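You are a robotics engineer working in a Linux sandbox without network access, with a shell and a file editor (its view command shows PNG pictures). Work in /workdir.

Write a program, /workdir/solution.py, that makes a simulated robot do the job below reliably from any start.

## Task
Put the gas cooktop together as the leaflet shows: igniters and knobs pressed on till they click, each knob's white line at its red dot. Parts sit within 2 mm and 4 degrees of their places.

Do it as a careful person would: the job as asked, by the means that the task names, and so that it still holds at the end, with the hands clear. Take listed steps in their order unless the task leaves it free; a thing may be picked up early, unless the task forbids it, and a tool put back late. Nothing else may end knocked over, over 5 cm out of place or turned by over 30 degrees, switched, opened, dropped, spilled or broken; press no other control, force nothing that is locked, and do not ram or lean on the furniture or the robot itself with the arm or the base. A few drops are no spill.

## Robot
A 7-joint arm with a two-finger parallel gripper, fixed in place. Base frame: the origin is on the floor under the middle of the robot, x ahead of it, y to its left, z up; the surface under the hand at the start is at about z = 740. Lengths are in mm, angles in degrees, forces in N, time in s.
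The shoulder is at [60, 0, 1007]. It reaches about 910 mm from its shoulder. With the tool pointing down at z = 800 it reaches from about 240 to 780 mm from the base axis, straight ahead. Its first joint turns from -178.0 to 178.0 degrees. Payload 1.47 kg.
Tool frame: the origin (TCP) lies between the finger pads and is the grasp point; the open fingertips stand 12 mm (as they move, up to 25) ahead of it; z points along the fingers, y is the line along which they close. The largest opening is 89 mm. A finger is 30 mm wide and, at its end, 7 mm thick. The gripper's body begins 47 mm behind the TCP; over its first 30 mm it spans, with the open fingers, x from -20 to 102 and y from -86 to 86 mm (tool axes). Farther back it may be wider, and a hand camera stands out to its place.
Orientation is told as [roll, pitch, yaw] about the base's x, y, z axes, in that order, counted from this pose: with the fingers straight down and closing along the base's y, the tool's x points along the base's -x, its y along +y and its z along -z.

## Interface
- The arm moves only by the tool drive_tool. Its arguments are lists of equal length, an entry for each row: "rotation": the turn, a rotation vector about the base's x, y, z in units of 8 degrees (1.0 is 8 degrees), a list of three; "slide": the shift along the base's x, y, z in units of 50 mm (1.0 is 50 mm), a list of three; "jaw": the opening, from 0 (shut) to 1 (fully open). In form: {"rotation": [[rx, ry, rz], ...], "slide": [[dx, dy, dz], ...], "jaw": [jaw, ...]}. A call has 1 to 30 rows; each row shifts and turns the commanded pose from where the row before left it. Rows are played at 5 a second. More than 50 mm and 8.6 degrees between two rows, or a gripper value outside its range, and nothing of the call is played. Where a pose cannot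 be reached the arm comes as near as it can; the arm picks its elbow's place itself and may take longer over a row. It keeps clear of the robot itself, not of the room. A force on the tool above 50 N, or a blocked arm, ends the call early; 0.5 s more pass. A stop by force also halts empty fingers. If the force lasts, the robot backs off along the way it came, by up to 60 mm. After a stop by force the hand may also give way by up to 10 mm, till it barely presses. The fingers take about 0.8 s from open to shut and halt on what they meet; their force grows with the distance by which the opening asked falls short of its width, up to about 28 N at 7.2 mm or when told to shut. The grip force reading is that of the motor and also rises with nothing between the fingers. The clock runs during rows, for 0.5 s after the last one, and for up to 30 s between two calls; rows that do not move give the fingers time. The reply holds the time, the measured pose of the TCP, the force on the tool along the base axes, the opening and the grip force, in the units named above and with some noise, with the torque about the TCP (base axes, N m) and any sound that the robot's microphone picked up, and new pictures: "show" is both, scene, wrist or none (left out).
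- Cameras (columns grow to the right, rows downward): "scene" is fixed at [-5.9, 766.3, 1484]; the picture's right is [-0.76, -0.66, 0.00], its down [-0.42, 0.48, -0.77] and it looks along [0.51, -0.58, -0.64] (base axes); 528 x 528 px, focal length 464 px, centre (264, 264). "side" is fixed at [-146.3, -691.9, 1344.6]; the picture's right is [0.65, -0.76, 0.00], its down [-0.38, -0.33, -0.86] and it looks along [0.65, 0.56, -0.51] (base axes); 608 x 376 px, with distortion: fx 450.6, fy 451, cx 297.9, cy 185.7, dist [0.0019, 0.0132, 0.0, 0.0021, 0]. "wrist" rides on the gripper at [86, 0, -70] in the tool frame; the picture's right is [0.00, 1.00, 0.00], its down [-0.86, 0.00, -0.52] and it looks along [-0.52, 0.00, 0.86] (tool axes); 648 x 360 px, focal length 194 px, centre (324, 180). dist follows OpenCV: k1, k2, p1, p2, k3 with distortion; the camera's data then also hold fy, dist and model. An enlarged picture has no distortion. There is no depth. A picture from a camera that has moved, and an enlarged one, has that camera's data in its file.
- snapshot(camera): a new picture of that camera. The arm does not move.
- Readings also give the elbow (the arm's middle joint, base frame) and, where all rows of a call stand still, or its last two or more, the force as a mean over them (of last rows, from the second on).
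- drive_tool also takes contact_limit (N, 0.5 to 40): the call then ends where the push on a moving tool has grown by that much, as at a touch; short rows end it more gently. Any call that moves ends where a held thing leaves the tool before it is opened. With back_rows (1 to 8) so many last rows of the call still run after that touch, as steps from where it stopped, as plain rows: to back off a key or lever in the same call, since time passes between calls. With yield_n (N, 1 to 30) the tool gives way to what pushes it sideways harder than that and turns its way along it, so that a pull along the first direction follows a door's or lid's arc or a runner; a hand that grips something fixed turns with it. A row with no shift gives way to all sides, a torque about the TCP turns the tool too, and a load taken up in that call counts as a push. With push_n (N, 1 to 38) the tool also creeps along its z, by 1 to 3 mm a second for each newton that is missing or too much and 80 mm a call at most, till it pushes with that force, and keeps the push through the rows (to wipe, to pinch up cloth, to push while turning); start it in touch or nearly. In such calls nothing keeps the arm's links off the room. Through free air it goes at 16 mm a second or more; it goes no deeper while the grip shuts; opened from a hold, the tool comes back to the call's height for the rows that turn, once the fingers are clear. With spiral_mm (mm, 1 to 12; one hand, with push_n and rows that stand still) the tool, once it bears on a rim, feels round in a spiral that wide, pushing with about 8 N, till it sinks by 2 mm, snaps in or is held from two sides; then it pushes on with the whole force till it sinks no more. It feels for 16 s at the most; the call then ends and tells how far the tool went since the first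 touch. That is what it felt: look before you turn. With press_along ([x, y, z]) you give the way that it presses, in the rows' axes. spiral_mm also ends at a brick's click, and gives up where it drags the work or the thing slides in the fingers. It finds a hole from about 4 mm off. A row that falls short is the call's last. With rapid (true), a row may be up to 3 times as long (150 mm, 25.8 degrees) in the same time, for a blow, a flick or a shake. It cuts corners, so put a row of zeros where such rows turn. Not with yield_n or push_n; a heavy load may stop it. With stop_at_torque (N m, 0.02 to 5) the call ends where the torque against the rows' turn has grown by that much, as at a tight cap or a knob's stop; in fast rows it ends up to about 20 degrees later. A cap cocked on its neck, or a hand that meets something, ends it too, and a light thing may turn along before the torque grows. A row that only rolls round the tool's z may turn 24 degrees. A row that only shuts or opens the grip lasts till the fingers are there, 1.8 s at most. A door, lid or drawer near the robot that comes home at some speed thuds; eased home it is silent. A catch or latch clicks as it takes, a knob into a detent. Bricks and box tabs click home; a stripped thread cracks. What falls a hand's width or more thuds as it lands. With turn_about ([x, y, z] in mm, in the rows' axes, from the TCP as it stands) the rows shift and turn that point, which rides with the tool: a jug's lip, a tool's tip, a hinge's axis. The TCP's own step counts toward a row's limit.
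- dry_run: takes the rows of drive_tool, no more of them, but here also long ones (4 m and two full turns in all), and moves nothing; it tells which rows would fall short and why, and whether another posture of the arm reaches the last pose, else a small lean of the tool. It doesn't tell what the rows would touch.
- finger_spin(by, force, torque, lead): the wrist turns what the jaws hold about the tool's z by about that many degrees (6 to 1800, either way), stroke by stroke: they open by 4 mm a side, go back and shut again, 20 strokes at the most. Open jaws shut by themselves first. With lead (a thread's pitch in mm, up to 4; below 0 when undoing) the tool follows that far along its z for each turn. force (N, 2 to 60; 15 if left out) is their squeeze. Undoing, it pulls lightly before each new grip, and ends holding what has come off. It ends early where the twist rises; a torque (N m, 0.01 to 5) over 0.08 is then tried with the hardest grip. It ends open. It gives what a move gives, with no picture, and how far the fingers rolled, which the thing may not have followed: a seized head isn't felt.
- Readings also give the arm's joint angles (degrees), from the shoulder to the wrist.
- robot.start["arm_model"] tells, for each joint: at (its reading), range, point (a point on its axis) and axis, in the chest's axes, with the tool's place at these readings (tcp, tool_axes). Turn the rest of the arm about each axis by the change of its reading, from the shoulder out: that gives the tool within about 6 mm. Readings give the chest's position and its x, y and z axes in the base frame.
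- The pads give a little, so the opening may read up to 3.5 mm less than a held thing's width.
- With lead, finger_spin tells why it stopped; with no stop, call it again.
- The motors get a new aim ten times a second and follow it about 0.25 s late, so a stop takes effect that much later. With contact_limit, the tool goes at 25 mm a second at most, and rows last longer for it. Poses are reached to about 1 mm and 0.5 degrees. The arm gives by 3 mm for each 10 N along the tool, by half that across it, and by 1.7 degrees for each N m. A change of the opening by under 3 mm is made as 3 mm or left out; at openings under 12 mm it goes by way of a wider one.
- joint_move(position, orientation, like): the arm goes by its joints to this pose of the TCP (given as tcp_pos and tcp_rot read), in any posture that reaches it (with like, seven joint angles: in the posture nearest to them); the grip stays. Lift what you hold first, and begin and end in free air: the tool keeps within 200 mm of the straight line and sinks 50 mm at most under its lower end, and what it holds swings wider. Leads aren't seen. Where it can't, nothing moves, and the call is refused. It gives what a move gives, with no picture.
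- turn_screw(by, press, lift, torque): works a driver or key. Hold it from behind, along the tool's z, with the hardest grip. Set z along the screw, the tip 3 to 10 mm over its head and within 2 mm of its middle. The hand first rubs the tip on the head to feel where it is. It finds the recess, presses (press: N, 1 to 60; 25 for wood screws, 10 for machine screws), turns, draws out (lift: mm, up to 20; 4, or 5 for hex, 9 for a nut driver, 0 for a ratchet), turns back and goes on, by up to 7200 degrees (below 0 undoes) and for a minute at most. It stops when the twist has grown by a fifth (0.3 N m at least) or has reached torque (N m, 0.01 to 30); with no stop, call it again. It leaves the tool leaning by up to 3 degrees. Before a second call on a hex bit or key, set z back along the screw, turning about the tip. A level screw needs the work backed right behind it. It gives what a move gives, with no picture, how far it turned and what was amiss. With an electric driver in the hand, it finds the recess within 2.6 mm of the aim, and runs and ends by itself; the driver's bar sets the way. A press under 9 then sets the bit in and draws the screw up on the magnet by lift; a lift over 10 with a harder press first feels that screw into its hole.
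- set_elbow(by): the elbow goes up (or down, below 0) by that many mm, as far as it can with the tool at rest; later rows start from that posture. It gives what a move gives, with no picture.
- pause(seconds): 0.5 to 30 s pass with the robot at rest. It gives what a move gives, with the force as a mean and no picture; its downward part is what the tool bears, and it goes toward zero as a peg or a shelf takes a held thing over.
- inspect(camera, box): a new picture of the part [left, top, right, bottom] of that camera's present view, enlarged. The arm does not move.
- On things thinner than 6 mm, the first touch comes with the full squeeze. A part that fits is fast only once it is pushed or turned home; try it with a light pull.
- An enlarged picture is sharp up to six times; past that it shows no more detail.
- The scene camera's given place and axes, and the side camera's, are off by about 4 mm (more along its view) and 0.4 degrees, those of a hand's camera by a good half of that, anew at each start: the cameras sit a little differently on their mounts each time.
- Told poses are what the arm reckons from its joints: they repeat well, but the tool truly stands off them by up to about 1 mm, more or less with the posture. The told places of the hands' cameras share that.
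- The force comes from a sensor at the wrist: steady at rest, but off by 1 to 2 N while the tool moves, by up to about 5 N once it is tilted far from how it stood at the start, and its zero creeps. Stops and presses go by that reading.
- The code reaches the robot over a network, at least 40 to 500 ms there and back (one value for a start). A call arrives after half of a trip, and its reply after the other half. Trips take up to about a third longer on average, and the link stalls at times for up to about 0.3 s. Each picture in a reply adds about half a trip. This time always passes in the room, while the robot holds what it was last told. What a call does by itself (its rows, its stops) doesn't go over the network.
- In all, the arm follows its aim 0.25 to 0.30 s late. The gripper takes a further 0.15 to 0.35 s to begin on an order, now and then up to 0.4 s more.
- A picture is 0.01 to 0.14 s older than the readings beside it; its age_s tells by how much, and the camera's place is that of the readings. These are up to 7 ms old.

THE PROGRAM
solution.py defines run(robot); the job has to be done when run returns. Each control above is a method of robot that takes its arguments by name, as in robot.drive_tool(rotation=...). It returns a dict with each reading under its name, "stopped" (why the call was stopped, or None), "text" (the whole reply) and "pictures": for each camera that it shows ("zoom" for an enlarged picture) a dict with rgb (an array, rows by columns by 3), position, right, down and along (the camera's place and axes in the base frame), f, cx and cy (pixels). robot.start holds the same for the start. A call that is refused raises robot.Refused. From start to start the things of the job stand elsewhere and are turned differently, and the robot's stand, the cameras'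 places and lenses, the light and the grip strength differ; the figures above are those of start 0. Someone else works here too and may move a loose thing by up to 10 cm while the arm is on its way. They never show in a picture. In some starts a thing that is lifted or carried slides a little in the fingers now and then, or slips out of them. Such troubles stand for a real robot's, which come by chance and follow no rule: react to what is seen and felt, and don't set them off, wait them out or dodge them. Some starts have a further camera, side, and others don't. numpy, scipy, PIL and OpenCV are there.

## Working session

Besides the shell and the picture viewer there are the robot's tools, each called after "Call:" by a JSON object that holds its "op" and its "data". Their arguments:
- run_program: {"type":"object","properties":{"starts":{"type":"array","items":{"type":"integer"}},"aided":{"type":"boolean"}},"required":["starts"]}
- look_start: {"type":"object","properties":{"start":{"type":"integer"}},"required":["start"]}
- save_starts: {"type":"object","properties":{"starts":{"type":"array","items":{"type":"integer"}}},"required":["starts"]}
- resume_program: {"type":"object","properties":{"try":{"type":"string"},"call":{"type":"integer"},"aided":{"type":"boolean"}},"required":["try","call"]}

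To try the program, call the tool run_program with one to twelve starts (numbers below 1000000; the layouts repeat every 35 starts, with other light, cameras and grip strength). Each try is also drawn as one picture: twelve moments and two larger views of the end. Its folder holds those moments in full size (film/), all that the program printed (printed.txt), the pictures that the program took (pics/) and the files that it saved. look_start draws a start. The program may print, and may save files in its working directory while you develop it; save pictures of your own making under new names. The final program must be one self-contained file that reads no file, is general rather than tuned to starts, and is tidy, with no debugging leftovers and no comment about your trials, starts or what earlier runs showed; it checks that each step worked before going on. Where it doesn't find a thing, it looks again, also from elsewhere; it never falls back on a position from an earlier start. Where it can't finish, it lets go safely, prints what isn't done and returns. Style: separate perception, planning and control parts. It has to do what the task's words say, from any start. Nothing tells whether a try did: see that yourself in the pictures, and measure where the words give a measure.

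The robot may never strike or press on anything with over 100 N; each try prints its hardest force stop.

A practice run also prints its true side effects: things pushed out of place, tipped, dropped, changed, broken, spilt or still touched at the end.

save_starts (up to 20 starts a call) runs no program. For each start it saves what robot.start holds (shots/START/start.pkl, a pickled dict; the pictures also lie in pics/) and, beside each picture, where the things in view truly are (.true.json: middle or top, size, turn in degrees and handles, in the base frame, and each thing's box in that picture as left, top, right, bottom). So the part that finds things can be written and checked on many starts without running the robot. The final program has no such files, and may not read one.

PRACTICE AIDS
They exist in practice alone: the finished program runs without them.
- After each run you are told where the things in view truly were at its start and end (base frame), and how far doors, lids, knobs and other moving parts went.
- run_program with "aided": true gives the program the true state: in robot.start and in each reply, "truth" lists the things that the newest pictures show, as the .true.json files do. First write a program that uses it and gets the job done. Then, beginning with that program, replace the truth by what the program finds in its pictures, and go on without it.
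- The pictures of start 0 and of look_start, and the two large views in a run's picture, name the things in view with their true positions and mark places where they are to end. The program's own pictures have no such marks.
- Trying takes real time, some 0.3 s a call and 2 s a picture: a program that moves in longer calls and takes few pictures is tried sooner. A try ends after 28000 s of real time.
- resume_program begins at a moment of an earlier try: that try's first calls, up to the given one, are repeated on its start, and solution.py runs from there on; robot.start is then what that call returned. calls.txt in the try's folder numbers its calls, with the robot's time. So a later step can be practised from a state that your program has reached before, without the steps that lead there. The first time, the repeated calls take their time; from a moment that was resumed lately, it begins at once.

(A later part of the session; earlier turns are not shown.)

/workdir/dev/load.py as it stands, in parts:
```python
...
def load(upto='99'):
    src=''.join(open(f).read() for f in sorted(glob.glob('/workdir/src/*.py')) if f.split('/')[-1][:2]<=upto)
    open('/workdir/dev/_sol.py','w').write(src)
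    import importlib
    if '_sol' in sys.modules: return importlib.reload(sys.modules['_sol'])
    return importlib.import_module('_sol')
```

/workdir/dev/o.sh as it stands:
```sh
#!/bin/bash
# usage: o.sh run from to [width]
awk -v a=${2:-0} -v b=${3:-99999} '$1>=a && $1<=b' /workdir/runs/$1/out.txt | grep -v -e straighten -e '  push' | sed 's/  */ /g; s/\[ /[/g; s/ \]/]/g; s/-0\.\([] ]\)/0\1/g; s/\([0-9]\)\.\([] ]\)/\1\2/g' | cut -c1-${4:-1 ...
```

```bash
cd /workdir && cat src/60_arm.py src/70_looking.py
```

```text
# ----------------------------------------------------------------------------
# Control: the arm, its fingers and its camera
# ----------------------------------------------------------------------------

class Setback(Exception):
    """A step did not go as planned; it may be tried again."""


class Slipped(Setback):
    """The held thing left the fingers."""


class Hopeless(Exception):
    """A step cannot be done."""


class Arm:
    """`tool` is the measured pose of the tool and `aim` the commanded one, around which it settles."""

    ROWS_PER_CALL = 30

    def __init__(self, robot):
        self.robot = robot
        self.kinematics = Kinematics(robot.start)
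        self.sounds, self.popped, self.slip, self.least_opening = "", False, None, 0.0
        self.note(robot.start)
        self.aim, self.jaw = self.tool, self.opening
        self.weigh()
        self.mount = inverse(self.tool) @ told_camera(robot.start["pictures"]["wrist"])
        self.lens = View(robot.start["pictures"]["wrist"], np.eye(4), self.mount)

    def call(self, control, **arguments):
        try:
            return getattr(self.robot, control)(**arguments)
        except self.robot.Refused as refusal:
            raise Setback(f"{control} was refused: {refusal}") from refusal

    def note(self, reply):
        rotation = Rotation.from_euler("xyz", reply["tcp_rot"], degrees=True).as_matrix() @ FINGERS_DOWN
        self.tool = pose(reply["tcp_pos"], rotation)
        self.opening, self.squeeze = reply["gripper_width"], reply["gripper_force"]
        self.force = np.array(reply["contact_force"], float)
        self.joints = np.array(reply["joint angles"], float)
        self.stopped, self.rested = reply["stopped"] or "", False
        heard = str(reply.get("heard", ""))
        self.sounds += heard
        self.popped = self.popped or "pop" in heard
        #DBG extra(reply)
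        #DBG if self.stopped and 'as was asked' not in self.stopped: say('    STOP',self.stopped)
        if self.least_opening and ("left the tool" in self.stopped or self.opening < self.least_opening):
            self.aim, self.slip, self.least_opening = self.tool, self.tool, 0.0
            raise Slipped("it slipped out of the fingers")

    @property
    def holds(self):
        """Whether the fingers bear on something."""
        return self.squeeze > 4 and self.opening > max(self.jaw + 0.7, 4)

    def play(self, poses, **options):
        """Drive through poses, one a row. Tells whether all of them were played."""
        for first in range(0, len(poses), self.ROWS_PER_CALL):
            line = [self.aim] + poses[first:first + self.ROWS_PER_CALL]
            rows = np.array([change_between(a, b) for a, b in zip(line, line[1:])])
            self.note(self.call("drive_tool", slide=(rows[:, :3] / 50).tolist(), rotation=(rows[:, 3:] / 8).tolist(),
                                jaw=[self.jaw / WIDEST_OPENING] * len(rows), **options))
            if "on the row's line" in self.stopped:
                way = unit(line[-1][:3, 3] - line[0][:3, 3])
                self.aim = shifted(line[0], way * (way @ (self.tool[:3, 3] - line[0][:3, 3])))
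                return False
            self.aim = line[-1]
            miss = change_between(self.tool, self.aim)
            if self.stopped or max(np.linalg.norm(miss[:3]), np.linalg.norm(miss[3:])) > 3 + np.linalg.norm(self.force):
                #DBG say('    SHORT',np.round(miss,1),self.joints,self.force)
                self.aim = self.tool
                return False
        return True

    def follow(self, poses):
        if not self.play(poses):
            raise Setback("the arm did not get where it was sent")

    def glide(self, target, step=12.0):
        self.follow(paced([self.aim, target], step))

    def touch(self, target, limit=3.0, step=0.8):
        """Creep towards a pose. Tells whether something was met on the way."""
        change = change_between(self.aim, target)
        count = max(1, math.ceil(np.linalg.norm(change[:3]) / step))
        return not self.play([moved(self.aim, change * (i + 1) / count) for i in range(count)], contact_limit=limit)

    @property
    def clicked(self):
        return "snap" in self.sounds or "click" in self.sounds

    @property
    def push(self):
        """The force on the tool since it was last weighed."""
        return self.force - self.weight

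    def weigh(self):
        self.weight = self.force

    def press(self, force, depth):
        """Push straight down, giving way sideways, till it clicks, bears that force or has sunk that deep."""
        floor = self.tool[2, 3] - depth
        for _ in range(25):
            if self.clicked or self.push[2] > force - 1 or self.tool[2, 3] < floor:
                return
            sideways = self.push * [1, 1, 0]
            step = unit(sideways) * np.clip(0.3 * (np.linalg.norm(sideways) - 0.7), 0, 1.5)
            step -= np.clip(0.35 * (force - self.push[2]), 1, 3.5) * UP
            self.follow([shifted(self.aim, step / 2), shifted(self.aim, step)])
            #DBG say('   push',np.round(self.tool[:3,3],1),round(self.aim[2,3]-self.tool[2,3],1),self.push,self.sounds)

    def rub(self, radius):
        """Bear lightly on what was met and go once round a circle. Tells whether the tool sank in."""
        centre, height = pose(np.r_[self.aim[:2, 3], self.tool[2, 3] - 2.5], self.aim[:3, :3]), self.tool[2, 3]
        for angles in np.split(np.arange(0, 360, 30), 2):
            self.follow([shifted(centre, radius * towards(angle)) for angle in angles])
            #DBG say('   rub',radius,np.round((self.tool-centre)[:2,3],1),round(self.tool[2,3]-height,1),self.push)
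            if self.tool[2, 3] < height - 1.3:
                self.follow([pose(self.tool[:3, 3], self.aim[:3, :3])])
                return True
        self.follow([centre])
        return False

    def rise(self, height):
        self.play(paced([self.aim, shifted(self.aim, height * UP)], 12))

    def relax(self):
        """Take back the push, so that the hand stays where it is when it lets go."""
        if self.tool[2, 3] - self.aim[2, 3] > 1.5:
            self.glide(pose(self.tool[:3, 3] - 0.7 * UP, self.aim[:3, :3]), 4)

    def rest(self, seconds=0.5):
        self.note(self.call("pause", seconds=seconds))
        self.rested = True

    def set_jaw(self, opening):
        self.jaw = float(np.clip(opening, 0, WIDEST_OPENING))
        self.play([self.aim] * 4)

    def pinch(self, width):
        """Close just firmly on a soft thing, which may prove thinner than it looks. Tells whether it is held."""
        for opening in (width - 3.2, width - 4.6):
            self.set_jaw(opening)
            #DBG say('  shut',self.opening,self.squeeze)
            if self.holds and self.opening < width + 2:
                return True
            self.set_jaw(width + 3)
        return False

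    def go_by_joints(self, target, like=None):
        """Go to a pose, in the plain posture unless another is given. Tells whether there was a way."""
        like = self.kinematics.joints(target) if like is None else like
        if like is None:
            return False
        angles = Rotation.from_matrix(target[:3, :3] @ FINGERS_DOWN).as_euler("xyz", degrees=True)
        try:
            reply = self.call("joint_move", position=target[:3, 3].tolist(), orientation=angles.tolist(),
                              like=like.tolist())
        except Setback:
            #DBG say('    REFUSED',self.joints,like,target[:3,3])
            return False
        self.note(reply)
        self.aim = self.tool if self.stopped else target
        return True

    def straighten(self):
        """Rows let the elbow wander: bring it back to the plain posture, in steps that barely move the tool."""
        start, plain = self.joints, self.kinematics.joints(self.aim)
        if plain is None or np.abs(plain - start).max() < 20:
            return
        first, middle, last = (self.kinematics.forward(joints)[0][:3, 3] for joints in np.linspace(start, plain, 3))
        steps = math.ceil(math.sqrt(np.linalg.norm(middle - (first + last) / 2) / 4 + 0.1))
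        #DBG say('    straighten',start,steps)
        for step in range(1, steps + 1):
            self.go_by_joints(self.aim, start + (plain - start) * step / steps)

    def eye_pose(self, eye, point, camera_side):
        """The tool's pose that has the camera at `eye` with `point` in clear view, above the fingers."""
        ahead = (point - eye) @ towards(camera_side)
        squint = math.degrees(math.acos(self.mount[2, 2]))
        rotation = hand_down(camera_side, math.degrees(math.atan2(ahead, eye[2] - point[2])) + squint - 12)
        return pose(eye - rotation @ self.mount[:3, 3], rotation)

    def look(self, point=None, zoom=1.0):
        """A picture from the hand's camera, enlarged around a point, with the hand masked out."""
        if not self.rested:
            self.rest()
        if zoom <= 1:
            reply = self.call("snapshot", camera="wrist")
        else:
            self.lens.remount(self.tool @ self.mount)
            size = np.round(self.lens.size / min(zoom, 6))
            corner = np.clip(np.round(self.lens.project(point) - size / 2), 0, self.lens.size - size)
            reply = self.call("inspect", camera="wrist", box=np.r_[corner, corner + size].astype(int).tolist())
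        view = View(reply["pictures"]["wrist" if zoom <= 1 else "zoom"], self.tool, self.mount)
        view.mask(hand_shape(round(self.opening)), self.tool)
        #DBG keep(self,view)
        return view


# ----------------------------------------------------------------------------
# Control: looking around
# ----------------------------------------------------------------------------

def locate_cooktop(arm):
    """Look around from high up until the cooktop shows; gives its frame."""
    kinematics, height = arm.kinematics, BENCH_HEIGHT_GUESS + COOKTOP_HEIGHT
    ahead, views = kinematics.azimuth(arm.tool[:3, 3]), []
    for turns in ((-35, 0, 35), (70, 105), (-70, -105)):
        for side in ahead + np.array(turns):
            point = kinematics.shoulder * [1, 1, 0] + 500 * towards(side) + height * UP
            target = arm.eye_pose(point - 60 * towards(side) + 480 * UP, point, side)
            if abs(wrap(side)) < 160 and arm.go_by_joints(target):
                views.append(arm.look(point, 2))
        for rise in (0, -20, 20, -40, 40):
            frame, score = find_cooktop(views[-3:], height + rise)
            if score > 0.7:
                return fit(views[-3:], FITTINGS, frame, (0, 1, 2, 5), (3, 2, 1.5))
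    raise Setback("the cooktop is not to be seen")


def measure_cooktop(arm, cooktop):
    """Feel how high the plate is, then find the camera's mount and the cooktop's frame together."""
    spot, yaw = apply(cooktop, FREE_SPOTS[1]), yaw_of(cooktop)
    above = pose(spot + 110 * UP, hand_down(yaw))
    arm.set_jaw(14)
    if not arm.go_by_joints(shifted(above, 50 * UP)):
        raise Setback("the cooktop is out of reach")
    arm.glide(shifted(above, (fingertip(14) - 95) * UP), 25)
    if not arm.touch(shifted(arm.aim, -35 * UP)):
        raise Setback("the plate is not where it was seen")
    arm.rest()
    cooktop = shifted(cooktop, (arm.tool[2, 3] - fingertip(arm.opening) - cooktop[2, 3]) * UP)
    arm.glide(above, 25)
    views = []
    for roll in (-105, -35, 35, 105):
        rolled = pose(above[:3, 3], hand_down(yaw + roll))
        if not arm.go_by_joints(rolled):
            arm.glide(rolled)
        views.append(arm.look())
    arm.mount, cooktop = calibrate(views, cooktop, arm.mount)
    #DBG say('CAL',arm.mount[:3,3],cooktop[:3,3],yaw_of(cooktop))
    arm.glide(shifted(arm.aim, 80 * UP), 25)
    return cooktop


class Scout:
    """Moves the hand among the things and looks at them, to keep the world up to date."""

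    def __init__(self, arm, world):
        self.arm, self.world, self.kinematics = arm, world, arm.kinematics
        self.load = None
        self.leads = {kind: [] for kind in KINDS}
        self.doubts = set()

    def first_doubt(self, topic):
        """A poor picture sets the work on a part back once; after that, touch has to tell."""
        first = topic not in self.doubts
        self.doubts.add(topic)
        return first

    @property
    def skin(self):
        """The points that ride with the tool."""
        arm = self.arm
        skins = [hand_shape(round(opening)).skin[::3] for opening in (arm.opening, max(arm.jaw, arm.opening))]
        return np.concatenate(skins + ([apply(self.load.frame, self.load.kind.shape.skin)] if self.load else []))

    def travel(self, target):
        arm, room = self.arm, Room(self.kinematics, self.world, 14 + self.load.kind.swing if self.load else 25)
        *legs, descent = plan_route(room, arm.aim, target, self.skin, 24 if self.load else 42)
        for leg in legs:
            arm.follow(leg)
            arm.straighten()
        arm.follow(descent)

    def survey(self, aside=0.0):
        """Look over the whole bench; `aside` shifts the camera, for a fresh angle."""
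        arm, yaw = self.arm, yaw_of(self.world.cooktop)
        bench = upright(self.kinematics.shoulder * [1, 1, 0] + self.world.bench * UP, yaw)
        left = [(720, 420, 520), (540, 450, 470), (370, 400, 380)]
        tiles = left + [(370, 0, 370)] + [(x, -y, eye) for x, y, eye in left[::-1]]
        self.travel(pose(apply(bench, (400, 100, 380)), hand_down(yaw)))
        views = []
        for x, y, eye in tiles:
            point = apply(bench, (x, y, 0))
            target = arm.eye_pose(apply(bench, (eye, 0.9 * y + aside, 500)), point, yaw)
            if not arm.go_by_joints(target):
                self.travel(target)
            views.append(arm.look(point, 3))
        self.world.update(views)
        #DBG say('SURVEY',len(self.world.loose),[(t.kind.name,round(t.match,2)) for t in self.world.loose if t.match<0.75])

    def view_from_above(self, point, height, zoom, slant=np.zeros(3)):
        """Look down at a point; `slant` is how far aside the camera stands for each mm of its height."""
        arm, outward = self.arm, self.kinematics.azimuth(point)
        arm.jaw = arm.jaw if self.load else WIDEST_OPENING
        room, skin, best = Room(self.kinematics, self.world, 40), self.skin, (np.inf, None)
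        options = [(abs(roll) / 60 + back / 40 + 8 * (1 - scale), roll, back, scale) for roll in (0, -45, 45, -90, 90)
                   for back in (0, 50, 100, 150, 200) for scale in (1, 0.75)]
        for cost, roll, back, scale in sorted(options):
            if cost < best[0]:
                eye = point + scale * height * (UP + slant) - back * towards(outward)
                target = arm.eye_pose(eye, point, outward + roll)
                target = shifted(target, max(0, room.lift(target, skin)) * UP)
                cost += min(self.kinematics.strain(target), 100) + room.trouble(target, skin)
                best = min(best, (cost, target), key=lambda option: option[0])
        self.travel(best[1])
        return arm.look(point, zoom)

    def slant_past_plate(self, point, radius):
        """The slant from which the plate's edge hides nothing within a radius of a point on the bench."""
        if self.world.floor_under(point) > self.world.bench:
            return np.zeros(3)
        return np.clip((radius - self.world.beyond_plate(point)) / 28, 0, 0.7) * self.world.away_from_plate(point)

    def search(self, kind, likely, point, height, slant):
        """Look at a point from either side of a slant. Gives a stray part, or None, and the two views."""
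        aside = 0.22 * towards(90 + (heading(slant) if slant.any() else self.kinematics.azimuth(point)))
        height += 70 * (kind is SUPPORT)
        views = [self.view_from_above(point, height, 1.7, slant + side * aside) for side in (1, -1)]
        self.refit(views)
        thing = self.world.find_stray(views, kind, point, likely)
        #DBG say('  lead',kind.name,np.round(apply(inverse(self.world.cooktop),point)),height,thing and (np.round(apply(inverse(self.world.cooktop),thing.middle),1),round(lean_of(thing.frame)),round(thing.match,2)))
        return thing, views

    def zoom_on(self, thing):
        distance = np.linalg.norm(thing.middle - apply(self.arm.tool, self.arm.mount[:3, 3]))
        return self.arm.look(thing.middle, max(1.01, 0.85 * distance / (thing.kind.shape.radius + 15)))

    def lose(self, thing):
        """Note that a part is somewhere near where it was thought to be."""
        for things in (self.world.loose, self.world.fitted):
            if thing in things:
                things.remove(thing)
        fall = max(0, thing.middle[2] - self.world.floor_under(thing.middle) - 50)
        self.leads[thing.kind.part].append(shifted(thing.frame, -fall * UP))

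    def clearly_seen(self, view, thing):
        whole = share_seen(view, *thing.body, [(PLATE, self.world.cooktop)])
        return whole > (0.9 if self.world.beyond_plate(thing.middle) > thing.kind.shape.radius else 0.7)

    def follow_lead(self, kind, frame):
        """Search around a frame for a part that was moved, dropped or misplaced; gives it, or None."""
        world, point = self.world, apply(frame, kind.shape.middle)
        on_bench = np.r_[point[:2], world.bench]
        point = np.r_[point[:2], world.floor_under(point)]
        searches = [(point, 250, np.zeros(3)), (point, 380, np.zeros(3))]
        if abs(world.beyond_plate(point)) < 110:
            edge = on_bench - world.beyond_plate(point) * world.away_from_plate(point)
            searches.insert(1, (edge, 230, self.slant_past_plate(edge, OVERHANG)))
        for point, height, slant in searches:
            thing, views = self.search(kind, frame, point, height, slant)
            if thing and not (height < 300 and all(self.clearly_seen(view, thing) for view in views)):
                slant = self.slant_past_plate(thing.middle, kind.shape.radius)
                thing, _ = self.search(kind, thing.frame, thing.middle, 230, slant)
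            if thing:
                world.loose = [old for old in world.loose if old.kind.part is not kind or not thing.overlaps(old)]
                world.loose.append(thing)
                return thing
        return None

    def revisit(self, thing):
        """A fresh, near sighting of a loose part, which may no longer be where it was seen."""
        world, kind = self.world, thing.kind
        if world.floor_under(thing.middle) == world.bench and (thing.lies or lean_of(thing.frame) < 1):
            slant = self.slant_past_plate(thing.middle, kind.shape.radius)
            view = self.view_from_above(thing.middle, *((330, 1.8) if kind is SUPPORT else (250, 2)), slant)
            before = list(world.loose)
            world.update([view])
            seen = [other for other in world.loose if other.kind is kind and other not in before
                    and flat_distance(other.middle, thing.middle) < 20 and self.clearly_seen(view, other)]
            if seen:
                return max(seen, key=lambda other: other.match)
            world.loose = [other for other in world.loose if other.kind is not kind or other in before
                           or any(flat_distance(other.middle, old.middle) < 20 for old in before if old is not thing)]
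        self.lose(thing)
        return self.follow_lead(kind.part, self.leads[kind.part].pop())

    def find(self, kind):
        """A loose part of a kind, freshly seen from close by. The search widens till one shows."""
        for aside, spots in ((0, []), (100, SEARCH_SPOTS), (-100, [])):
            if aside:
                self.survey(aside)
            while self.leads[kind]:
                if thing := self.follow_lead(kind, self.leads[kind].pop()):
                    return thing
            for _ in range(kind.count + 2):
                known = [thing for thing in self.world.loose if thing.kind.part is kind]
                if known and (thing := self.revisit(max(known, key=lambda thing: thing.match))):
                    return thing
            for spot in spots:
                if thing := self.follow_lead(kind, self.world.cooktop @ pose(spot)):
                    return thing
        raise Hopeless(f"no {kind.name} is to be seen")

    def refit(self, views):
        """Correct the cooktop's frame by near pictures. Tells whether they show it."""
        world = self.world
        frame, match, shown = refit_cooktop(views, world.cooktop, [thing.body for thing in world.fitted])
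        #DBG say('  cooktop',round(match,2),shown,np.round(change_between(world.cooktop,frame)[[0,1,2,5]],1))
        if match > 0.5 and shown > 150 * len(views):
            world.move_cooktop(frame)
            return True
        return False

    def sight_cooktop(self):
        """Make sure of the cooktop from where the hand is, or else seek it from higher up."""
        arm, world = self.arm, self.world

        def unloaded(view):
            if self.load:
                view.mask(self.load.kind.shape, view.tool @ self.load.frame)
            return view

        if self.refit([unloaded(arm.look())]):
            return True
        views = [unloaded(self.view_from_above(apply(world.cooktop, at), 280, 1.5)) for at in BURNERS.values()]
        frame, score = find_cooktop(views, world.cooktop[2, 3])
        #DBG say('  refind',score,change_between(world.cooktop,frame))
        if score > 0.5 and abs(wrap(yaw_of(frame) - yaw_of(world.cooktop))) < 45:
            world.move_cooktop(frame)
        self.refit(views)
        return False

    def sight_load(self):
        """Correct the held part's pose in the hand by a picture. Tells whether it was about as thought."""
        arm, kind = self.arm, self.load.kind
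        held = Thing(kind, arm.tool @ self.load.frame)
        view = self.zoom_on(held)
        view.masked[:] = 0
        seen = fit_held(view, kind, held.frame, arm.opening)
        if seen.match < 0.4:
            if self.first_doubt("held"):
                raise Setback("it does not show in the fingers")
            return True
        self.load.frame = inverse(arm.tool) @ seen.frame
        moves = apply(seen.frame, kind.shape.skin) - apply(held.frame, kind.shape.skin)
        return np.linalg.norm(moves, axis=1).max() < 4.5

    def sight_fitted(self, thing, view):
        """A fitted part as a picture shows it, if that is in its place; or else None. A knob may be turned."""
        seen = fit_resting([view], thing.kind, thing.frame, self.world.screens(thing), turn_known=True)
        #DBG say('  check',round(seen.match,2),np.round(change_between(thing.frame,seen.frame)[[0,1,5]],1))
        return seen if seen.match > 0.55 and (thing.kind is KNOB or is_at(seen, thing.frame)) else None
```

```bash
cd /workdir && cat src/30_catalogue.py src/44_cooktop.py; cat dev/xr.py dev/x7.py dev/u9.py
```

```text
# ----------------------------------------------------------------------------
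# The product and the hand
# ----------------------------------------------------------------------------
# The cooktop's frame lies in the middle of its top, with x towards its back
# (where the red dots and the igniters are) and y towards the large burner.

BENCH_HEIGHT_GUESS = 740.0
COOKTOP_HEIGHT = 39.2
BENCH_FRONT, BENCH_HALF = 262.0, 532.0
BURNERS = {"large": np.array([0.0, 150.0, 0.0]), "small": np.array([0.0, -40.0, 0.0])}
SOCKETS = {"large": BURNERS["large"] + [40, 0, 0], "small": BURNERS["small"] + [34, 0, 0]}
STEMS = {"back": np.array([60.0, -195.0, 0.0]), "front": np.array([-60.0, -195.0, 0.0])}
CORNERS = [np.array([x, y, 0.0]) for x in (-76.5, 76.5) for y in (-76.5, 76.5)]
CUPS = [burner + corner for burner in BURNERS.values() for corner in CORNERS]
DOTS = [stem + [34, 0, 0] for stem in STEMS.values()]
SEARCH_SPOTS = [np.array([x, y, 0.0]) for x, y in ((60, 0), (40, 200), (40, -200), (-70, -130), (-70, 130), (-70, 0))]
FREE_SPOTS = [np.array([x, y, 0.0]) for x, y in ((-35, 55), (0, 48), (35, 55))]

PLATE_HALF, PLATE_THICKNESS, OVERHANG = np.array([145.0, 255.0]), 4.0, 18.0
PLATE = Shape([Box((*-PLATE_HALF, -PLATE_THICKNESS), (*PLATE_HALF, 0)),
               Box((*(OVERHANG - PLATE_HALF), -COOKTOP_HEIGHT), (*(PLATE_HALF - OVERHANG), -0.5))], 4, 8)
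FITTINGS = Shape(
    [Turned([(5.9, 0), (9.5, 0), (9.5, 4.4), (8.4, 5.2), (5.9, 2.5)], at) for at in CUPS]
    + [Turned([(11, 0), (16, 0), (16, 8.7), (14.8, 10), (11, 10)], at) for at in BURNERS.values()]
    + [Turned([(2.75, 0), (5, 0), (5, 7.5), (4.5, 8), (4, 8), (2.75, 6.4)], at) for at in SOCKETS.values()]
    + [Turned([(0, 0), (3, 0), (3, 20), (1.9, 21), (0, 21)], at) for at in STEMS.values()]
    + [Mark(at=at, radius=3.5) for at in DOTS])
LEAFLET = Shape([Box((0, -232, 0), (10, 232, 335), frame=pose((148, 0, -COOKTOP_HEIGHT), turn([0, 15, 0])))], 4, 8)


def burner_base(hub, flange):
    return Shape([
        Turned([(17.6, 0), (hub, 0), (hub, 17.5), (hub - 0.5, 18), (17.6, 18), (16.6, 17), (16.6, 1)], smooth=(1,)),
        Turned([(hub, 0), (hub + 4, 0), (hub + 4, 3.7), (hub, 3.7)], smooth=(0, 1, 2)),
        Turned([(hub + 4, 0), (flange, 0), (flange, 3.7), (hub + 4, 3.7)], gap=22.7, smooth=(0, 3))])


def burner_crown(rim):
    return Shape([Turned([(12, 0), (16, 0), (16, 6), (rim, 6), (rim, 17), (13.1, 17), (12, 15.9)])])


def burner_cap(rim):
    section = [(0, 0), (11.7, 0), (11.7, 6), (rim - 1, 6), (rim, 7), (rim, 11.3), (rim / 2, 13.3), (0, 14)]
    return Shape([Turned(section, smooth=(6,))])


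def pan_support():
    solids = [Turned([(0, 0), (4.5, 0), (4.5, 30), (0, 30)], corner) for corner in CORNERS]
    for side in (upright((0, 0, 0), yaw) for yaw in (0, 90, 180, 270)):
        solids += [Box((73.5, -76.5, 22), (79.5, 76.5, 30), frame=side),
                   Box((73.5, -3, 30), (79.5, 3, 46), frame=side),
                   Box((34, -3, 44), (79.5, 3, 52), frame=side)]
    return Shape(solids, 2.5)


def annulus(inner, outer, height):
    return joined([circle_edge(radius, height, 2) for radius in ticks(inner, outer, 3)])[0]


def notch_mark(hub, flange):
    radii = ticks(hub + 10, flange - 1.5, 1)[:, None]
    return tuple(radii * towards(side * 11.35) + aside * towards(side * 101.35) + 3.7 * UP
                 for side in (-1, 1) for aside in (-2.5, 1.5))


@dataclass(eq=False)
class Kind:
    """A sort of thing. Its frame lies in the middle of its bottom, with z up as it is fitted."""

    name: str
    count: int
    shape: Shape
    colour: str
    face: np.ndarray        # points that show its colour from above
    rings: tuple = ()       # (radius, height) of the circles that show from above
    mark: tuple = ()        # points just inside and just outside each edge of the mark that tells its turn
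    period: float = 0       # the turn after which it is the same again; zero if it is round
    width: float = 0        # between the fingers
    grip_level: float = 0   # height of the fingertips over its bottom
    seat: float = 0         # height of its bottom over the plate, once fitted
    entry: float = 0        # height of its bottom over the plate as it first meets its place
    clicks: bool = False
    slack: float = 2        # how far over its seat it may seem to rest once it is in its place
    sag: float = 0          # how far it may droop from the fingers
    swing: float = 0        # how far it may hang down once it has slid in the fingers
    soft: bool = False
    righted: "Kind" = None  # for a part that lies on its face, the kind that it is the right way up

    @property
    def part(self):
        return self.righted or self


def overturned(kind, rings, grip_level):
    """A round kind as it lies on its face."""
    solid, = kind.shape.solids
    top, last = solid.section[:, 1].max(), len(solid.section) - 1
    shape = Shape([Turned([(radius, top - height) for radius, height in solid.section[::-1]],
                          smooth=[last - corner for corner in solid.smooth])])
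    face = annulus(rings[1][0] + 3, rings[0][0] - 3, rings[0][1])
    return replace(kind, shape=shape, face=face, rings=rings, grip_level=grip_level, righted=kind)


IGNITER = Kind(
    "igniter", 2,
    Shape([Turned([(0, 0.2), (1.3, 0.2), (2.2, 1), (2.2, 7.1), (4.5, 7.1), (4.5, 23.8), (2.8, 26.2), (1, 26.2),
                   (1, 29.2), (0, 29.2)], smooth=(2, 5))], 0.5, 2),
    "white", joined([circle_edge(2.8, z, 2) for z in ticks(10, 21, 2)])[0],
    width=9, grip_level=11, seat=0.8, entry=8, clicks=True, slack=4)
PLUG_LENGTH, CERAMIC_MIDDLE = 7.0, 16.0
BASES = {size: Kind(f"{size} burner base", 1, burner_base(hub, flange), "metal", annulus(hub + 8, flange - 2, 3.7),
                    ((flange, 3), (hub, 18), (17.2, 18)), notch_mark(hub, flange), 360,
                    width=2 * hub, grip_level=6.5, seat=0, entry=30)
         for size, hub, flange in (("large", 29, 51), ("small", 23, 45))}
CROWNS = {size: Kind(f"{size} burner crown", 1, burner_crown(rim), "brass", annulus(15, rim - 5, 17),
                     ((rim, 17), (12.6, 17)), width=2 * rim, grip_level=7, seat=12, entry=24)
          for size, rim in (("large", 31.2), ("small", 25.2))}
CAPS = {size: Kind(f"{size} burner cap", 1, burner_cap(rim), "black", annulus(3, rim - 3, 13), ((rim, 10),),
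                   width=2 * rim, grip_level=6, seat=23, entry=29)
        for size, rim in (("large", 31), ("small", 25))}
SEAL = Kind(
    "knob seal", 2,
    Shape([Turned([(4.8, 0), (12, 0), (13, 1), (13, 8), (12, 9), (4.8, 9), (3.6, 7.8), (3.6, 1.2)])], 0.6),
    "red", annulus(6, 11, 9), ((12.6, 8), (4.2, 9)), width=26, grip_level=2, seat=0, entry=21, soft=True)
COLLAR = Kind(
    "knob collar", 2, Shape([Turned([(13.7, 0), (26, 0), (26, 6.9), (23.5, 9.4), (13.7, 9.4)])]),
    "metal", annulus(15.5, 22, 9.4), ((26, 6), (13.7, 9.4)), width=52, grip_level=2, seat=0, entry=21)
KNOB = Kind(
    "burner knob", 2,
    Shape([Turned([(0, 0), (17.9, 0), (19, 1.1), (19, 12.9), (17.9, 14), (0, 14)]),
           Box((-18.1, -5.7, 8), (18.1, 5.7, 27), 2.4),
           Mark([(1.9, -1.3), (16.6, -1.3), (16.6, 1.3), (1.9, 1.3)], (0, 0, 27.1))], 0.8),
    "dark", annulus(8, 16, 14), ((18.7, 12), (18.7, 2)),
    tuple(ticks((3.5, y, 27), (15, y, 27), 1) for y in (-0.3, -2.8, 0.3, 2.8)),
    period=360, width=11.4, grip_level=15.5, seat=9.3, entry=21, clicks=True, slack=4)
SQUARE = np.concatenate([ticks(CORNERS[a], CORNERS[b], 1.5) for a, b in ((0, 1), (1, 3), (3, 2), (2, 0))])
SUPPORT = Kind("pan support", 2, pan_support(), "black", SQUARE + 28 * UP, period=90,
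               width=6, grip_level=41, seat=0, entry=12, sag=4, swing=95)
HOLES = [np.array([x, 0, 18.5]) for x in (-22.2, 22.2)]
HOLDER = Kind("igniter holder", 1,
              Shape([Box((-47.3, -15.7, 0), (47.3, 15.7, 18.5))] + [Mark(at=at, radius=2.6) for at in HOLES], 1.5),
              "wood", grid(10, 2, (4, 0, 0)) + 18.5 * UP, period=180)
OVERTURNED = {**{kind: overturned(kind, ((kind.width / 2, 11), (16, 17), (12, 17)), 2) for kind in CROWNS.values()},
              **{kind: overturned(kind, ((kind.width / 2, 7), (11.7, 14)), 1.2) for kind in CAPS.values()}}
KINDS = [SUPPORT, *BASES.values(), *CROWNS.values(), *CAPS.values(), COLLAR, KNOB, SEAL, HOLDER, IGNITER]

WIDEST_OPENING = 89.0
PAD_HALF_WIDTH = 15.0


def fingertip(opening):
    """How far the fingertips stand ahead of the TCP; the fingers swing on 55 mm links."""
    return math.sqrt(55 ** 2 - (opening / 2 - 8.9) ** 2) - 29.3


def between_pads(opening):
    """The point of the tool about which a held part tips."""
    return (fingertip(opening) - 5) * UP


@functools.cache
def hand_shape(opening):
    """The hand in the tool frame, at a whole number of mm of opening."""
    tip, half = fingertip(opening), opening / 2
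    finger = [(PAD_HALF_WIDTH, 0, 7, tip - 40, tip), (9, 7, 14, tip - 45, tip - 8), (12, 1, 23, tip - 58, tip - 36),
              (9, 0, 38, -70, tip - 50), (9, 0, min(53, 86 - half), -85, tip - 58)]
    boxes = [Box((-x, side * (half + inner), back), (x, side * (half + outer), front))
             for x, inner, outer, back, front in finger for side in (-1, 1)]
    boxes += [Box((-27, -50, -90), (27, 50, -47)), Box((-38, -52, -260), (38, 52, -90)),
              Box((-61, -18, -122), (-35, 18, -82)), Box((72, -46, -100), (106, 46, -63))]
    shape = Shape(boxes, spacing=10)
    shape.skin = np.concatenate([shape.skin] + [box.skin(3.5) for box in boxes[:6]])
    return shape


# ----------------------------------------------------------------------------
# Perception: the cooktop
# ----------------------------------------------------------------------------

class Plan:
    """A level grid of the base frame: pictures are laid onto it as if seen from straight above."""

    def __init__(self, views, height, step, allowed=None):
        self.step = step
        self.frame = upright(views[0].eye * [1, 1, 0], yaw_of(views[0].frame))
        corners = [view.on_plane(view.size * [[0, 0], [0, 1], [1, 0], [1, 1]], height) for view in views]
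        corners = np.clip(apply(inverse(self.frame), np.concatenate(corners)), -800, 800)
        xs, ys = (np.arange(low, high, step) for low, high in zip(corners.min(0)[:2], corners.max(0)[:2]))
        self.places = apply(self.frame, np.stack(np.meshgrid(xs, ys, [0.0]), -1)[:, :, 0])[..., :2]
        self.allowed = True if allowed is None else allowed(self.points(height))

    def cells(self, offsets):
        """Offsets of the base frame in (columns, rows)."""
        return (offsets @ self.frame[:3, :3])[..., :2] / self.step

    def points(self, height):
        return np.dstack([self.places, np.full(self.places.shape[:2], height)])

    def lay(self, view, image, height):
        """An image of the view as it lies at a height, and where the view shows that plane."""
        pixels = np.clip(view.project(self.points(height)), -9, 9999)
        return sample(image, pixels), ndimage.binary_erosion(view.shows(pixels), iterations=2)

    def grain(self, view, height):
        """The edges at a height as complex numbers: up to 1 in size, with twice their normal's angle."""
        image, shown = self.lay(view, view.soft, height)
        gx, gy = slopes(image)
        grain = ((gx + 1j * gy) ** 2).sum(-1)
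        return shown * grain / (np.abs(grain) + View.EDGE_HALF ** 2)

    def kernel(self, points, values):
        """A pattern of values at points around a middle, as a small image."""
        cells = np.round(self.cells(points)).astype(int)
        half = np.abs(cells).max() + 3
        kernel = np.zeros((2 * half + 1, 2 * half + 1), complex)
        columns, rows = (cells + half).T
        np.add.at(kernel, (rows, columns), values / len(points))
        return ndimage.gaussian_filter(kernel, 0.5)

    def match(self, grain, points, tangents):
        """For each place, how much of a level outline around it shows as an edge (up to 1)."""
        kernel = self.kernel(points, -(unit(self.cells(tangents)) @ [1, 1j]) ** 2)
        return correlate(grain.real, kernel.real) + correlate(grain.imag, kernel.imag)

    def rings(self, view, radius, height):
        return self.match(self.grain(view, height), *circle_edge(radius, 0, self.step / 3))

    def peaks(self, scores, least, apart, count):
        """The (row, column) of the highest local maxima."""
        size = 2 * round(apart / self.step) + 1
        scores = scores * self.allowed
        cells = np.argwhere((scores >= least) & (scores == ndimage.maximum_filter(scores, size)))
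        return [tuple(cell) for cell in cells[np.argsort(-scores[tuple(cells.T)])[:count]]]


def correlate(image, kernel):
    return cv2.filter2D(image.astype(np.float32), -1, kernel.astype(np.float32), borderType=cv2.BORDER_CONSTANT)


def find_cooktop(views, height):
    """The cooktop's frame from the pattern of its cups and posts, and how well that pattern shows."""
    plan = Plan(views, height, 1.5)
    cups, posts = (ndimage.maximum_filter(np.max([plan.rings(view, radius, height + z) for view in views], 0), 3)
                   for radius, z in ((9.3, 3), (15.6, 8)))
    pattern = [(cups, at) for at in CUPS] + [(posts, at) for at in BURNERS.values()]
    middle = np.mean(CUPS, 0)
    best = -1.0, None, None
    for yaw in np.arange(0, 180, 1.0):
        total = np.zeros_like(cups)
        for scores, at in pattern:
            offset = np.round(plan.cells(turn(yaw * UP) @ (at - middle)))
            total += cv2.warpAffine(scores, np.c_[np.eye(2), -offset], scores.shape[::-1], flags=cv2.INTER_NEAREST)
        if total.max() > best[0]:
            best = total.max(), yaw, plan.places[np.unravel_index(total.argmax(), total.shape)]
    score, yaw, place = best
    frames = [upright([*place, height], yaw + half_turn) @ pose(-middle) for half_turn in (0, 180)]
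    frames = [fit(views, FITTINGS, frame, SLIDE_TURN, (3, 2, 1.5)) for frame in frames]
    frame = max(frames, key=lambda f: edge_match(views, FITTINGS, f) + edge_match(views, PLATE, f))
    return frame, float(score) / len(pattern)


def calibrate(views, cooktop, told_mount):
    """The camera's mount and the cooktop's frame, from views that differ by a roll of the wrist.

    Such views tell neither the camera's turn about the tool's z, which is left as told,
    nor its height from that of the cooktop, which must therefore be a felt one.
    """
    sightings = []
    for view in views:
        frame = best_shift([view], FITTINGS, cooktop, grid(7, 0.7))
        frame = fit([view], FITTINGS, frame, (0, 1, 2, 5), (2.5, 2, 1.5, 1))
        frame = fit([view], FITTINGS, frame, ANYWHERE, (1, 0.7, 0.5, 0.5))
        points, pixels, _ = view.outline(FITTINGS, frame)
        sightings.append((view, points[::10], pixels[::10]))

    def unpack(x):
        return moved(told_mount, x[:6]), moved(cooktop, np.insert(x[6:], 2, 0))

    def misses(x):
        mount, frame = unpack(x)
        found = [x[:3] / 10, x[3:6], x[8:10], 300 * x[5:6]]
        for view, points, pixels in sightings:
            view.remount(mount)
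            found.append((view.project(apply(frame, points)) - pixels).ravel())
        return np.concatenate(found)

    mount, frame = unpack(optimize.least_squares(misses, np.zeros(11)).x)
    return mount, upright(frame[:3, 3], yaw_of(frame))


def refit_cooktop(views, cooktop, in_front):
    """The cooktop as near pictures show it, with how well it matches and how many of its edge points show."""
    middle = views[0].on_plane(views[0].size / 2, cooktop[2, 3])
    pivot = apply(inverse(cooktop), middle)
    frame = best_shift(views, FITTINGS, cooktop, grid(5, 0.7), in_front)
    frame = fit(views, FITTINGS, frame, SLIDE_TURN, (2, 1.2), in_front, pivot=pivot)
    frame = fit(views, FITTINGS, frame, (0, 1, 2, 5), (0.8, 0.6, 0.5), in_front, pivot=pivot)
    shown = sum(len(view.outline(FITTINGS, frame, in_front)[0]) for view in views)
    return frame, edge_match(views, FITTINGS, frame, in_front), shown




def resumed(robot, runname, call, start):
    S = pickle.load(open(f'/workdir/runs/{runname}/shots.pkl', 'rb')); d = [s for s in S if s['call'] == call][0]
    st = dict(pickle.load(open(f'/workdir/shots/{start}/start.pkl', 'rb'))); st.update({k: v for k, v in robot.start.items() if k != 'pictures'})
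    c = Counted(robot); c.start = st
    arm = Arm(c); arm.mount = d['mount']
    KN = {k.name: k for k in KINDS}
    W = World(d['cooktop']); W.fitted = [Thing(KN[n], f) for n, f in d['fitted']]; W.loose = [Thing(KN[n], f, m) for n, f, m in d['loose']]
    f = Fitter(arm, W)
    if d['load']: f.load = Thing(KN[d['load'][0]], d['load'][1]); arm.jaw = 0
    return f, arm, W
def truths(robot, *names):
    r = robot.snapshot(camera='scene')
    r2 = robot.snapshot(camera='wrist')
    print([{k: v for k, v in t.items() if k not in ('box', 'size')} for t in r.get('truth', []) + r2.get('truth', []) if any(n in t['name'] for n in names)])


def yaws(robot, size):
    r = robot.snapshot(camera='wrist')
    return [(t['name'][-5:], t['centre'], t['yaw']) for t in r.get('truth', []) if size in t['name']]
def run(robot):
    f, arm, W = resumed(robot, '036_start8', 498, 8)
    arm.popped = True
    f.secure()
    for size, by in (('large', 5), ('small', -5)):
        f.roll_base(W.stack(BURNERS[size])[BASES[size]], by)
        print(yaws(robot, size))
    f.assemble()
    f.stand_clear()
from sh import *
S.say=lambda *a:None
d=shots('045_start36')[156]; W=world(d); K=Kinematics(pickle.load(open('/workdir/shots/1/start.pkl','rb'))); P=Planner(K,W)
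W.loose=[t for t in W.loose if t.kind is HOLDER]
for x in (-133,-137,-141,-144,-147,-151):
    out=[]
    for a in (90,105,120,135,150,180,-150,-135,-120,-105):
        t=Thing(IGNITER,W.cooktop@lying(np.array([x,139,-COOKTOP_HEIGHT+4.5]),a))
        if W.gaps(apply(t.frame,t.kind.shape.skin)).min()<0: out.append('  . '); continue
        h=P.parking(t); out.append(f'{h.cost:4.0f}' if h else '  X ')
    print('ign',x,*out,flush=True)
for k in (SEAL,KNOB,COLLAR):
    out=[]
    for gap in (0.5,2,4,7,10):
        t=Thing(k,W.cooktop@upright([-127-k.rings[0][0]-gap-.4,139,-COOKTOP_HEIGHT],60)); h=P.parking(t); out.append(f'{h.cost:4.0f}' if h else '  X ')
    print(k.name,*out)
```

```bash
cd /workdir && cat shots/1/pics/000_scene.true.json | python -c "
import json,sys
d=json.load(sys.stdin)
for t in (d if isinstance(d,list) else d.get('things',d)): print({k:v for k,v in t.items() if k!='box'})" | grep -i -E "leaf|cooktop|hob|bench" ; sed -n 1,104p src/10_geometry.py; cat dev/ed.py dev/dbg.py; grep -n "def " src/46_parts.py | head -20
```

```text
"""Puts the gas cooktop together in the leaflet's order: igniters, burner bases, crowns and caps,
then knob seals, collars and knobs, and last the pan supports.

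Perception draws models of the cooktop and its parts onto the edges in the hand camera's pictures.
Planning chooses grips, places and routes that keep clear of all that was seen.
Control takes each part, lines it up by sight, seats it by touch, and checks it by its click or by a picture.
After a setback the part is looked for afresh and gets another go.
"""

import collections
import contextlib
import functools
import itertools
import math
from dataclasses import dataclass, replace

import cv2
import numpy as np
from scipy import ndimage, optimize
from scipy.spatial.transform import Rotation


# ----------------------------------------------------------------------------
# Geometry (mm and degrees; a pose is a 4 x 4 matrix)
# ----------------------------------------------------------------------------

UP = np.array([0.0, 0.0, 1.0])
FINGERS_DOWN = np.diag([-1.0, 1.0, -1.0])


def unit(v):
    return v / (np.linalg.norm(v, axis=-1, keepdims=True) + 1e-12)


def wrap(angle, period=360.0):
    return (angle + period / 2) % period - period / 2


def heading(v):
    return math.degrees(math.atan2(v[1], v[0]))


def towards(angle):
    return np.array([math.cos(math.radians(angle)), math.sin(math.radians(angle)), 0.0])


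def turn(rotation_vector):
    return cv2.Rodrigues(np.radians(np.asarray(rotation_vector, float)))[0]


def turn_between(start, end):
    """The rotation vector that takes one orientation to another."""
    return Rotation.from_matrix(end @ start.T).as_rotvec(degrees=True)


def pose(position, rotation=np.eye(3)):
    matrix = np.eye(4)
    matrix[:3, :3], matrix[:3, 3] = rotation, position
    return matrix


def upright(position, yaw=0.0):
    return pose(position, turn(yaw * UP))


def shifted(frame, offset):
    return pose(frame[:3, 3] + offset, frame[:3, :3])


def inverse(frame):
    return pose(-frame[:3, :3].T @ frame[:3, 3], frame[:3, :3].T)


def apply(frame, points):
    return np.asarray(points, float) @ frame[:3, :3].T + frame[:3, 3]


def yaw_of(frame):
    return heading(frame[:3, 0])


def lean_of(frame):
    return math.degrees(math.acos(np.clip(frame[2, 2], -1, 1)))


def flat_distance(a, b):
    return float(np.hypot(*(np.asarray(a)[:2] - np.asarray(b)[:2])))


def moved(frame, change, pivot=(0, 0, 0)):
    """A frame after a shift and a turn (six numbers, base axes) about a point of its own."""
    rotation = turn(change[3:]) @ frame[:3, :3]
    return pose(apply(frame, pivot) + change[:3] - rotation @ np.asarray(pivot, float), rotation)


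def change_between(start, end):
    return np.r_[end[:3, 3] - start[:3, 3], turn_between(start[:3, :3], end[:3, :3])]


def hand_down(camera_side, lean=0.0):
    """Fingers down, the camera towards a heading; a positive lean raises the camera."""
    return turn((camera_side + 180) * UP) @ turn([0, lean, 0]) @ FINGERS_DOWN


def edit(p, *pairs):
    p='/workdir/src/'+p
    s=open(p).read()
    for a,b in pairs:
        assert s.count(a)==1,(p,s.count(a),a)
        s=s.replace(a,b)
    open(p,'w').write(s)


import pickle, time
np.set_printoptions(precision=2, suppress=True, linewidth=200)
KEYS = {'stopped','clock','tcp_pos','tcp_rot','contact_force','wrist_torque','gripper_width','gripper_force','joint angles','elbow','chest position','chest axes','text','pictures','arm_model','truth','mean force','stops so far',"joints allow a turn about the tool's z of"}
SHOTS = []
ONLY = []
SKEW = []
DROP = 0.0
import random
RNG = random.Random()
FUSE = [None]
CALLS = [0]
def say(*a):
    with open('out.txt', 'a') as f: f.write(f'{CALLS[0]:3d} ' + ' '.join(map(str, a)) + '\n')
def extra(reply):
    e = {k: reply[k] for k in set(reply) - KEYS if not k.startswith('stopped in row')}
    if e: say('    extra', e)
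def keep(arm, view):
    import sys
    fr = sys._getframe(2); tag = fr.f_code.co_name + '<' + fr.f_back.f_code.co_name
    w = fr.f_locals.get('self'); load = getattr(w, 'load', None); world = getattr(w, 'world', None)
    SHOTS.append(dict(call=CALLS[0], tag=tag, tool=arm.tool.copy(), opening=arm.opening, mount=arm.mount.copy(),
                      load=load and (load.kind.name, load.frame.copy()), cooktop=world and world.cooktop.copy(),
                      fitted=world and [(t.kind.name, t.frame.copy()) for t in world.fitted],
                      loose=world and [(t.kind.name, t.frame.copy(), t.match) for t in world.loose]))
    pickle.dump(SHOTS, open('shots.pkl', 'wb'))
def inject(w):
    FUSE[0] = RNG.randint(3, 24) if RNG.random() < DROP else None
class Counted:
    def __init__(s, r): s.r = r; s.start = r.start; s.Refused = r.Refused
    def __getattr__(s, n):
        f = getattr(s.r, n)
        def g(**k):
            CALLS[0] += 1
            if n == 'drive_tool' and FUSE[0] is not None:
                if 'contact_limit' in k: FUSE[0] = None
                elif FUSE[0] < len(k['jaw']):
                    i = FUSE[0]; FUSE[0] = None; m = min(len(k['jaw']), i + 4); pad = i + 4 - m if i < 26 else 0
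                    r = f(slide=k['slide'][:m] + [[0, 0, 0]] * pad, rotation=k['rotation'][:m] + [[0, 0, 0]] * pad, jaw=k['jaw'][:i] + [1.0] * (m - i + pad))
                    r['stopped'] = 'INJECTED: the held thing left the tool'; return r
                else: FUSE[0] -= len(k['jaw'])
            return f(**k)
        return g
_run = run
def run(robot):
    t = time.process_time()
    RNG.seed(str(robot.start['tcp_pos']))
    if ONLY: STEPS[:] = [s for s in STEPS if s[0] in ONLY]
    _run(Counted(robot))
    say('END cpu', round(time.process_time() - t))
14:    def body(self):
18:    def middle(self):
22:    def lies(self):
27:    def stands(self):
32:    def evidence(self):
38:    def believable(self):
43:    def gap_to(self, other):
47:    def is_same(self, other):
50:    def overlaps(self, other):
65:def lying(middle, plug_heading):
70:def is_lying(frame):
74:def colour_fit(views, kind, frame, in_front=()):
92:def rated(views, kind, frame, in_front):
97:def share_seen(view, shape, frame, in_front=()):
102:def turns_to_mark(views, kind, frame):
114:def best_turned(plan, score_at, yaws, least, apart, count):
121:def round_guesses(plan, view, kind, floor):
126:def support_guesses(plan, view, kind, floor):
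135:def holder_guesses(plan, view, kind, floor):
143:def igniter_guesses(plan, view, kind, floor):
```

```bash
cd /workdir && dev/o.sh 045_start36 110 175 160 | head -70; sed -n 120,135p runs/045_start36/calls.txt | cut -c1-160
```

```text
115 REFUSED [-28.3 -45.4 -22.9 170.4 -20.5 34.9 1.7] [-46.11 -43.08 0 170.91 7.25 33.38 -17.46] [279.88 -216 899.27]
117 cooktop 0.86 688 [0.2 0.5 0.3 0]
117 stray [([-176.0, 69.0, -36.0], 90, 0.26, True), ([-205.0, 172.0, -35.0], 90, 0.0, False)]
117 stray [([-203.0, 166.0, 0.0], 92, 0.67, False), ([-204.0, 168.0, -11.0], 92, 0.65, True), ([-202.0, 169.0, -13.0], 93, 0.62, False)]
117 lead igniter [-173 68 -40] 250 None
125 REFUSED [-18 -50.4 -17.9 168.3 -13.8 56.6 -18.2] [-34.7 -48.54 0 168.54 3.19 55.46 -31.58] [267.03 -133.05 896.38]
128 REFUSED [-19.9 -43.5 -17.1 162.8 -12.4 60 -81.2] [-37.38 -41.88 0 163.17 1.4 58.76 -93.28] [262.7 -150.14 901.7]
130 cooktop 0.87 1492 [0.6 -0.1 -1.5 0.2]
130 stray [([-136.0, 139.0, -35.0], 88, 0.84, True), ([-136.0, 139.0, -35.0], 89, 0.82, True), ([-174.0, 69.0, -34.0], 90, 0.08, True)]
130 lead igniter [-145 69 -38] 230 (array([-136.4, 139 , -33.8]), 90, 0.8)
134 take burner knob [-205 175 -25] m 0.96 cost 0.4 open 23 w 11 at [0 0 41] lean 0 roll 84 46
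138 again 0.88 [-0.2 0.2 0.2]
141 down False [0.6 0.1 0.8]
142 shut 12.2 27.3
145 landed [1.1 -0.1 2.1]
149 parked 0.89 [-0.1 -0.4 -0.2]
149 SETBACK igniter there was no room to grip it
153 REFUSED [-22 -43.8 -12.3 160.6 -2.4 63.2 -94.3] [-34.82 -42.87 0 160.69 7.02 63.39 -102.63] [277.71 -124.15 919.04]
155 SETBACK igniter there was no room to grip it
156 SETBACK igniter there was no room to grip it
157 SETBACK igniter there was no room to grip it
158 SETBACK igniter there was no room to grip it
159 SETBACK igniter there was no room to grip it
160 SETBACK igniter there was no room to grip it
161 SETBACK igniter there was no room to grip it
162 SETBACK igniter there was no room to grip it
164 END cpu 84
120 243.2 s joint_move
121 246.1 s drive_tool
122 247.4 s joint_move
123 248.8 s pause
124 249.0 s inspect
125 256.4 s drive_tool
126 258.6 s drive_tool
127 259.8 s pause
128 260.0 s inspect
129 265.3 s drive_tool
130 267.6 s drive_tool
131 268.9 s pause
132 269.1 s inspect
133 270.8 s drive_tool
134 274.3 s drive_tool
135 276.5 s drive_tool
```

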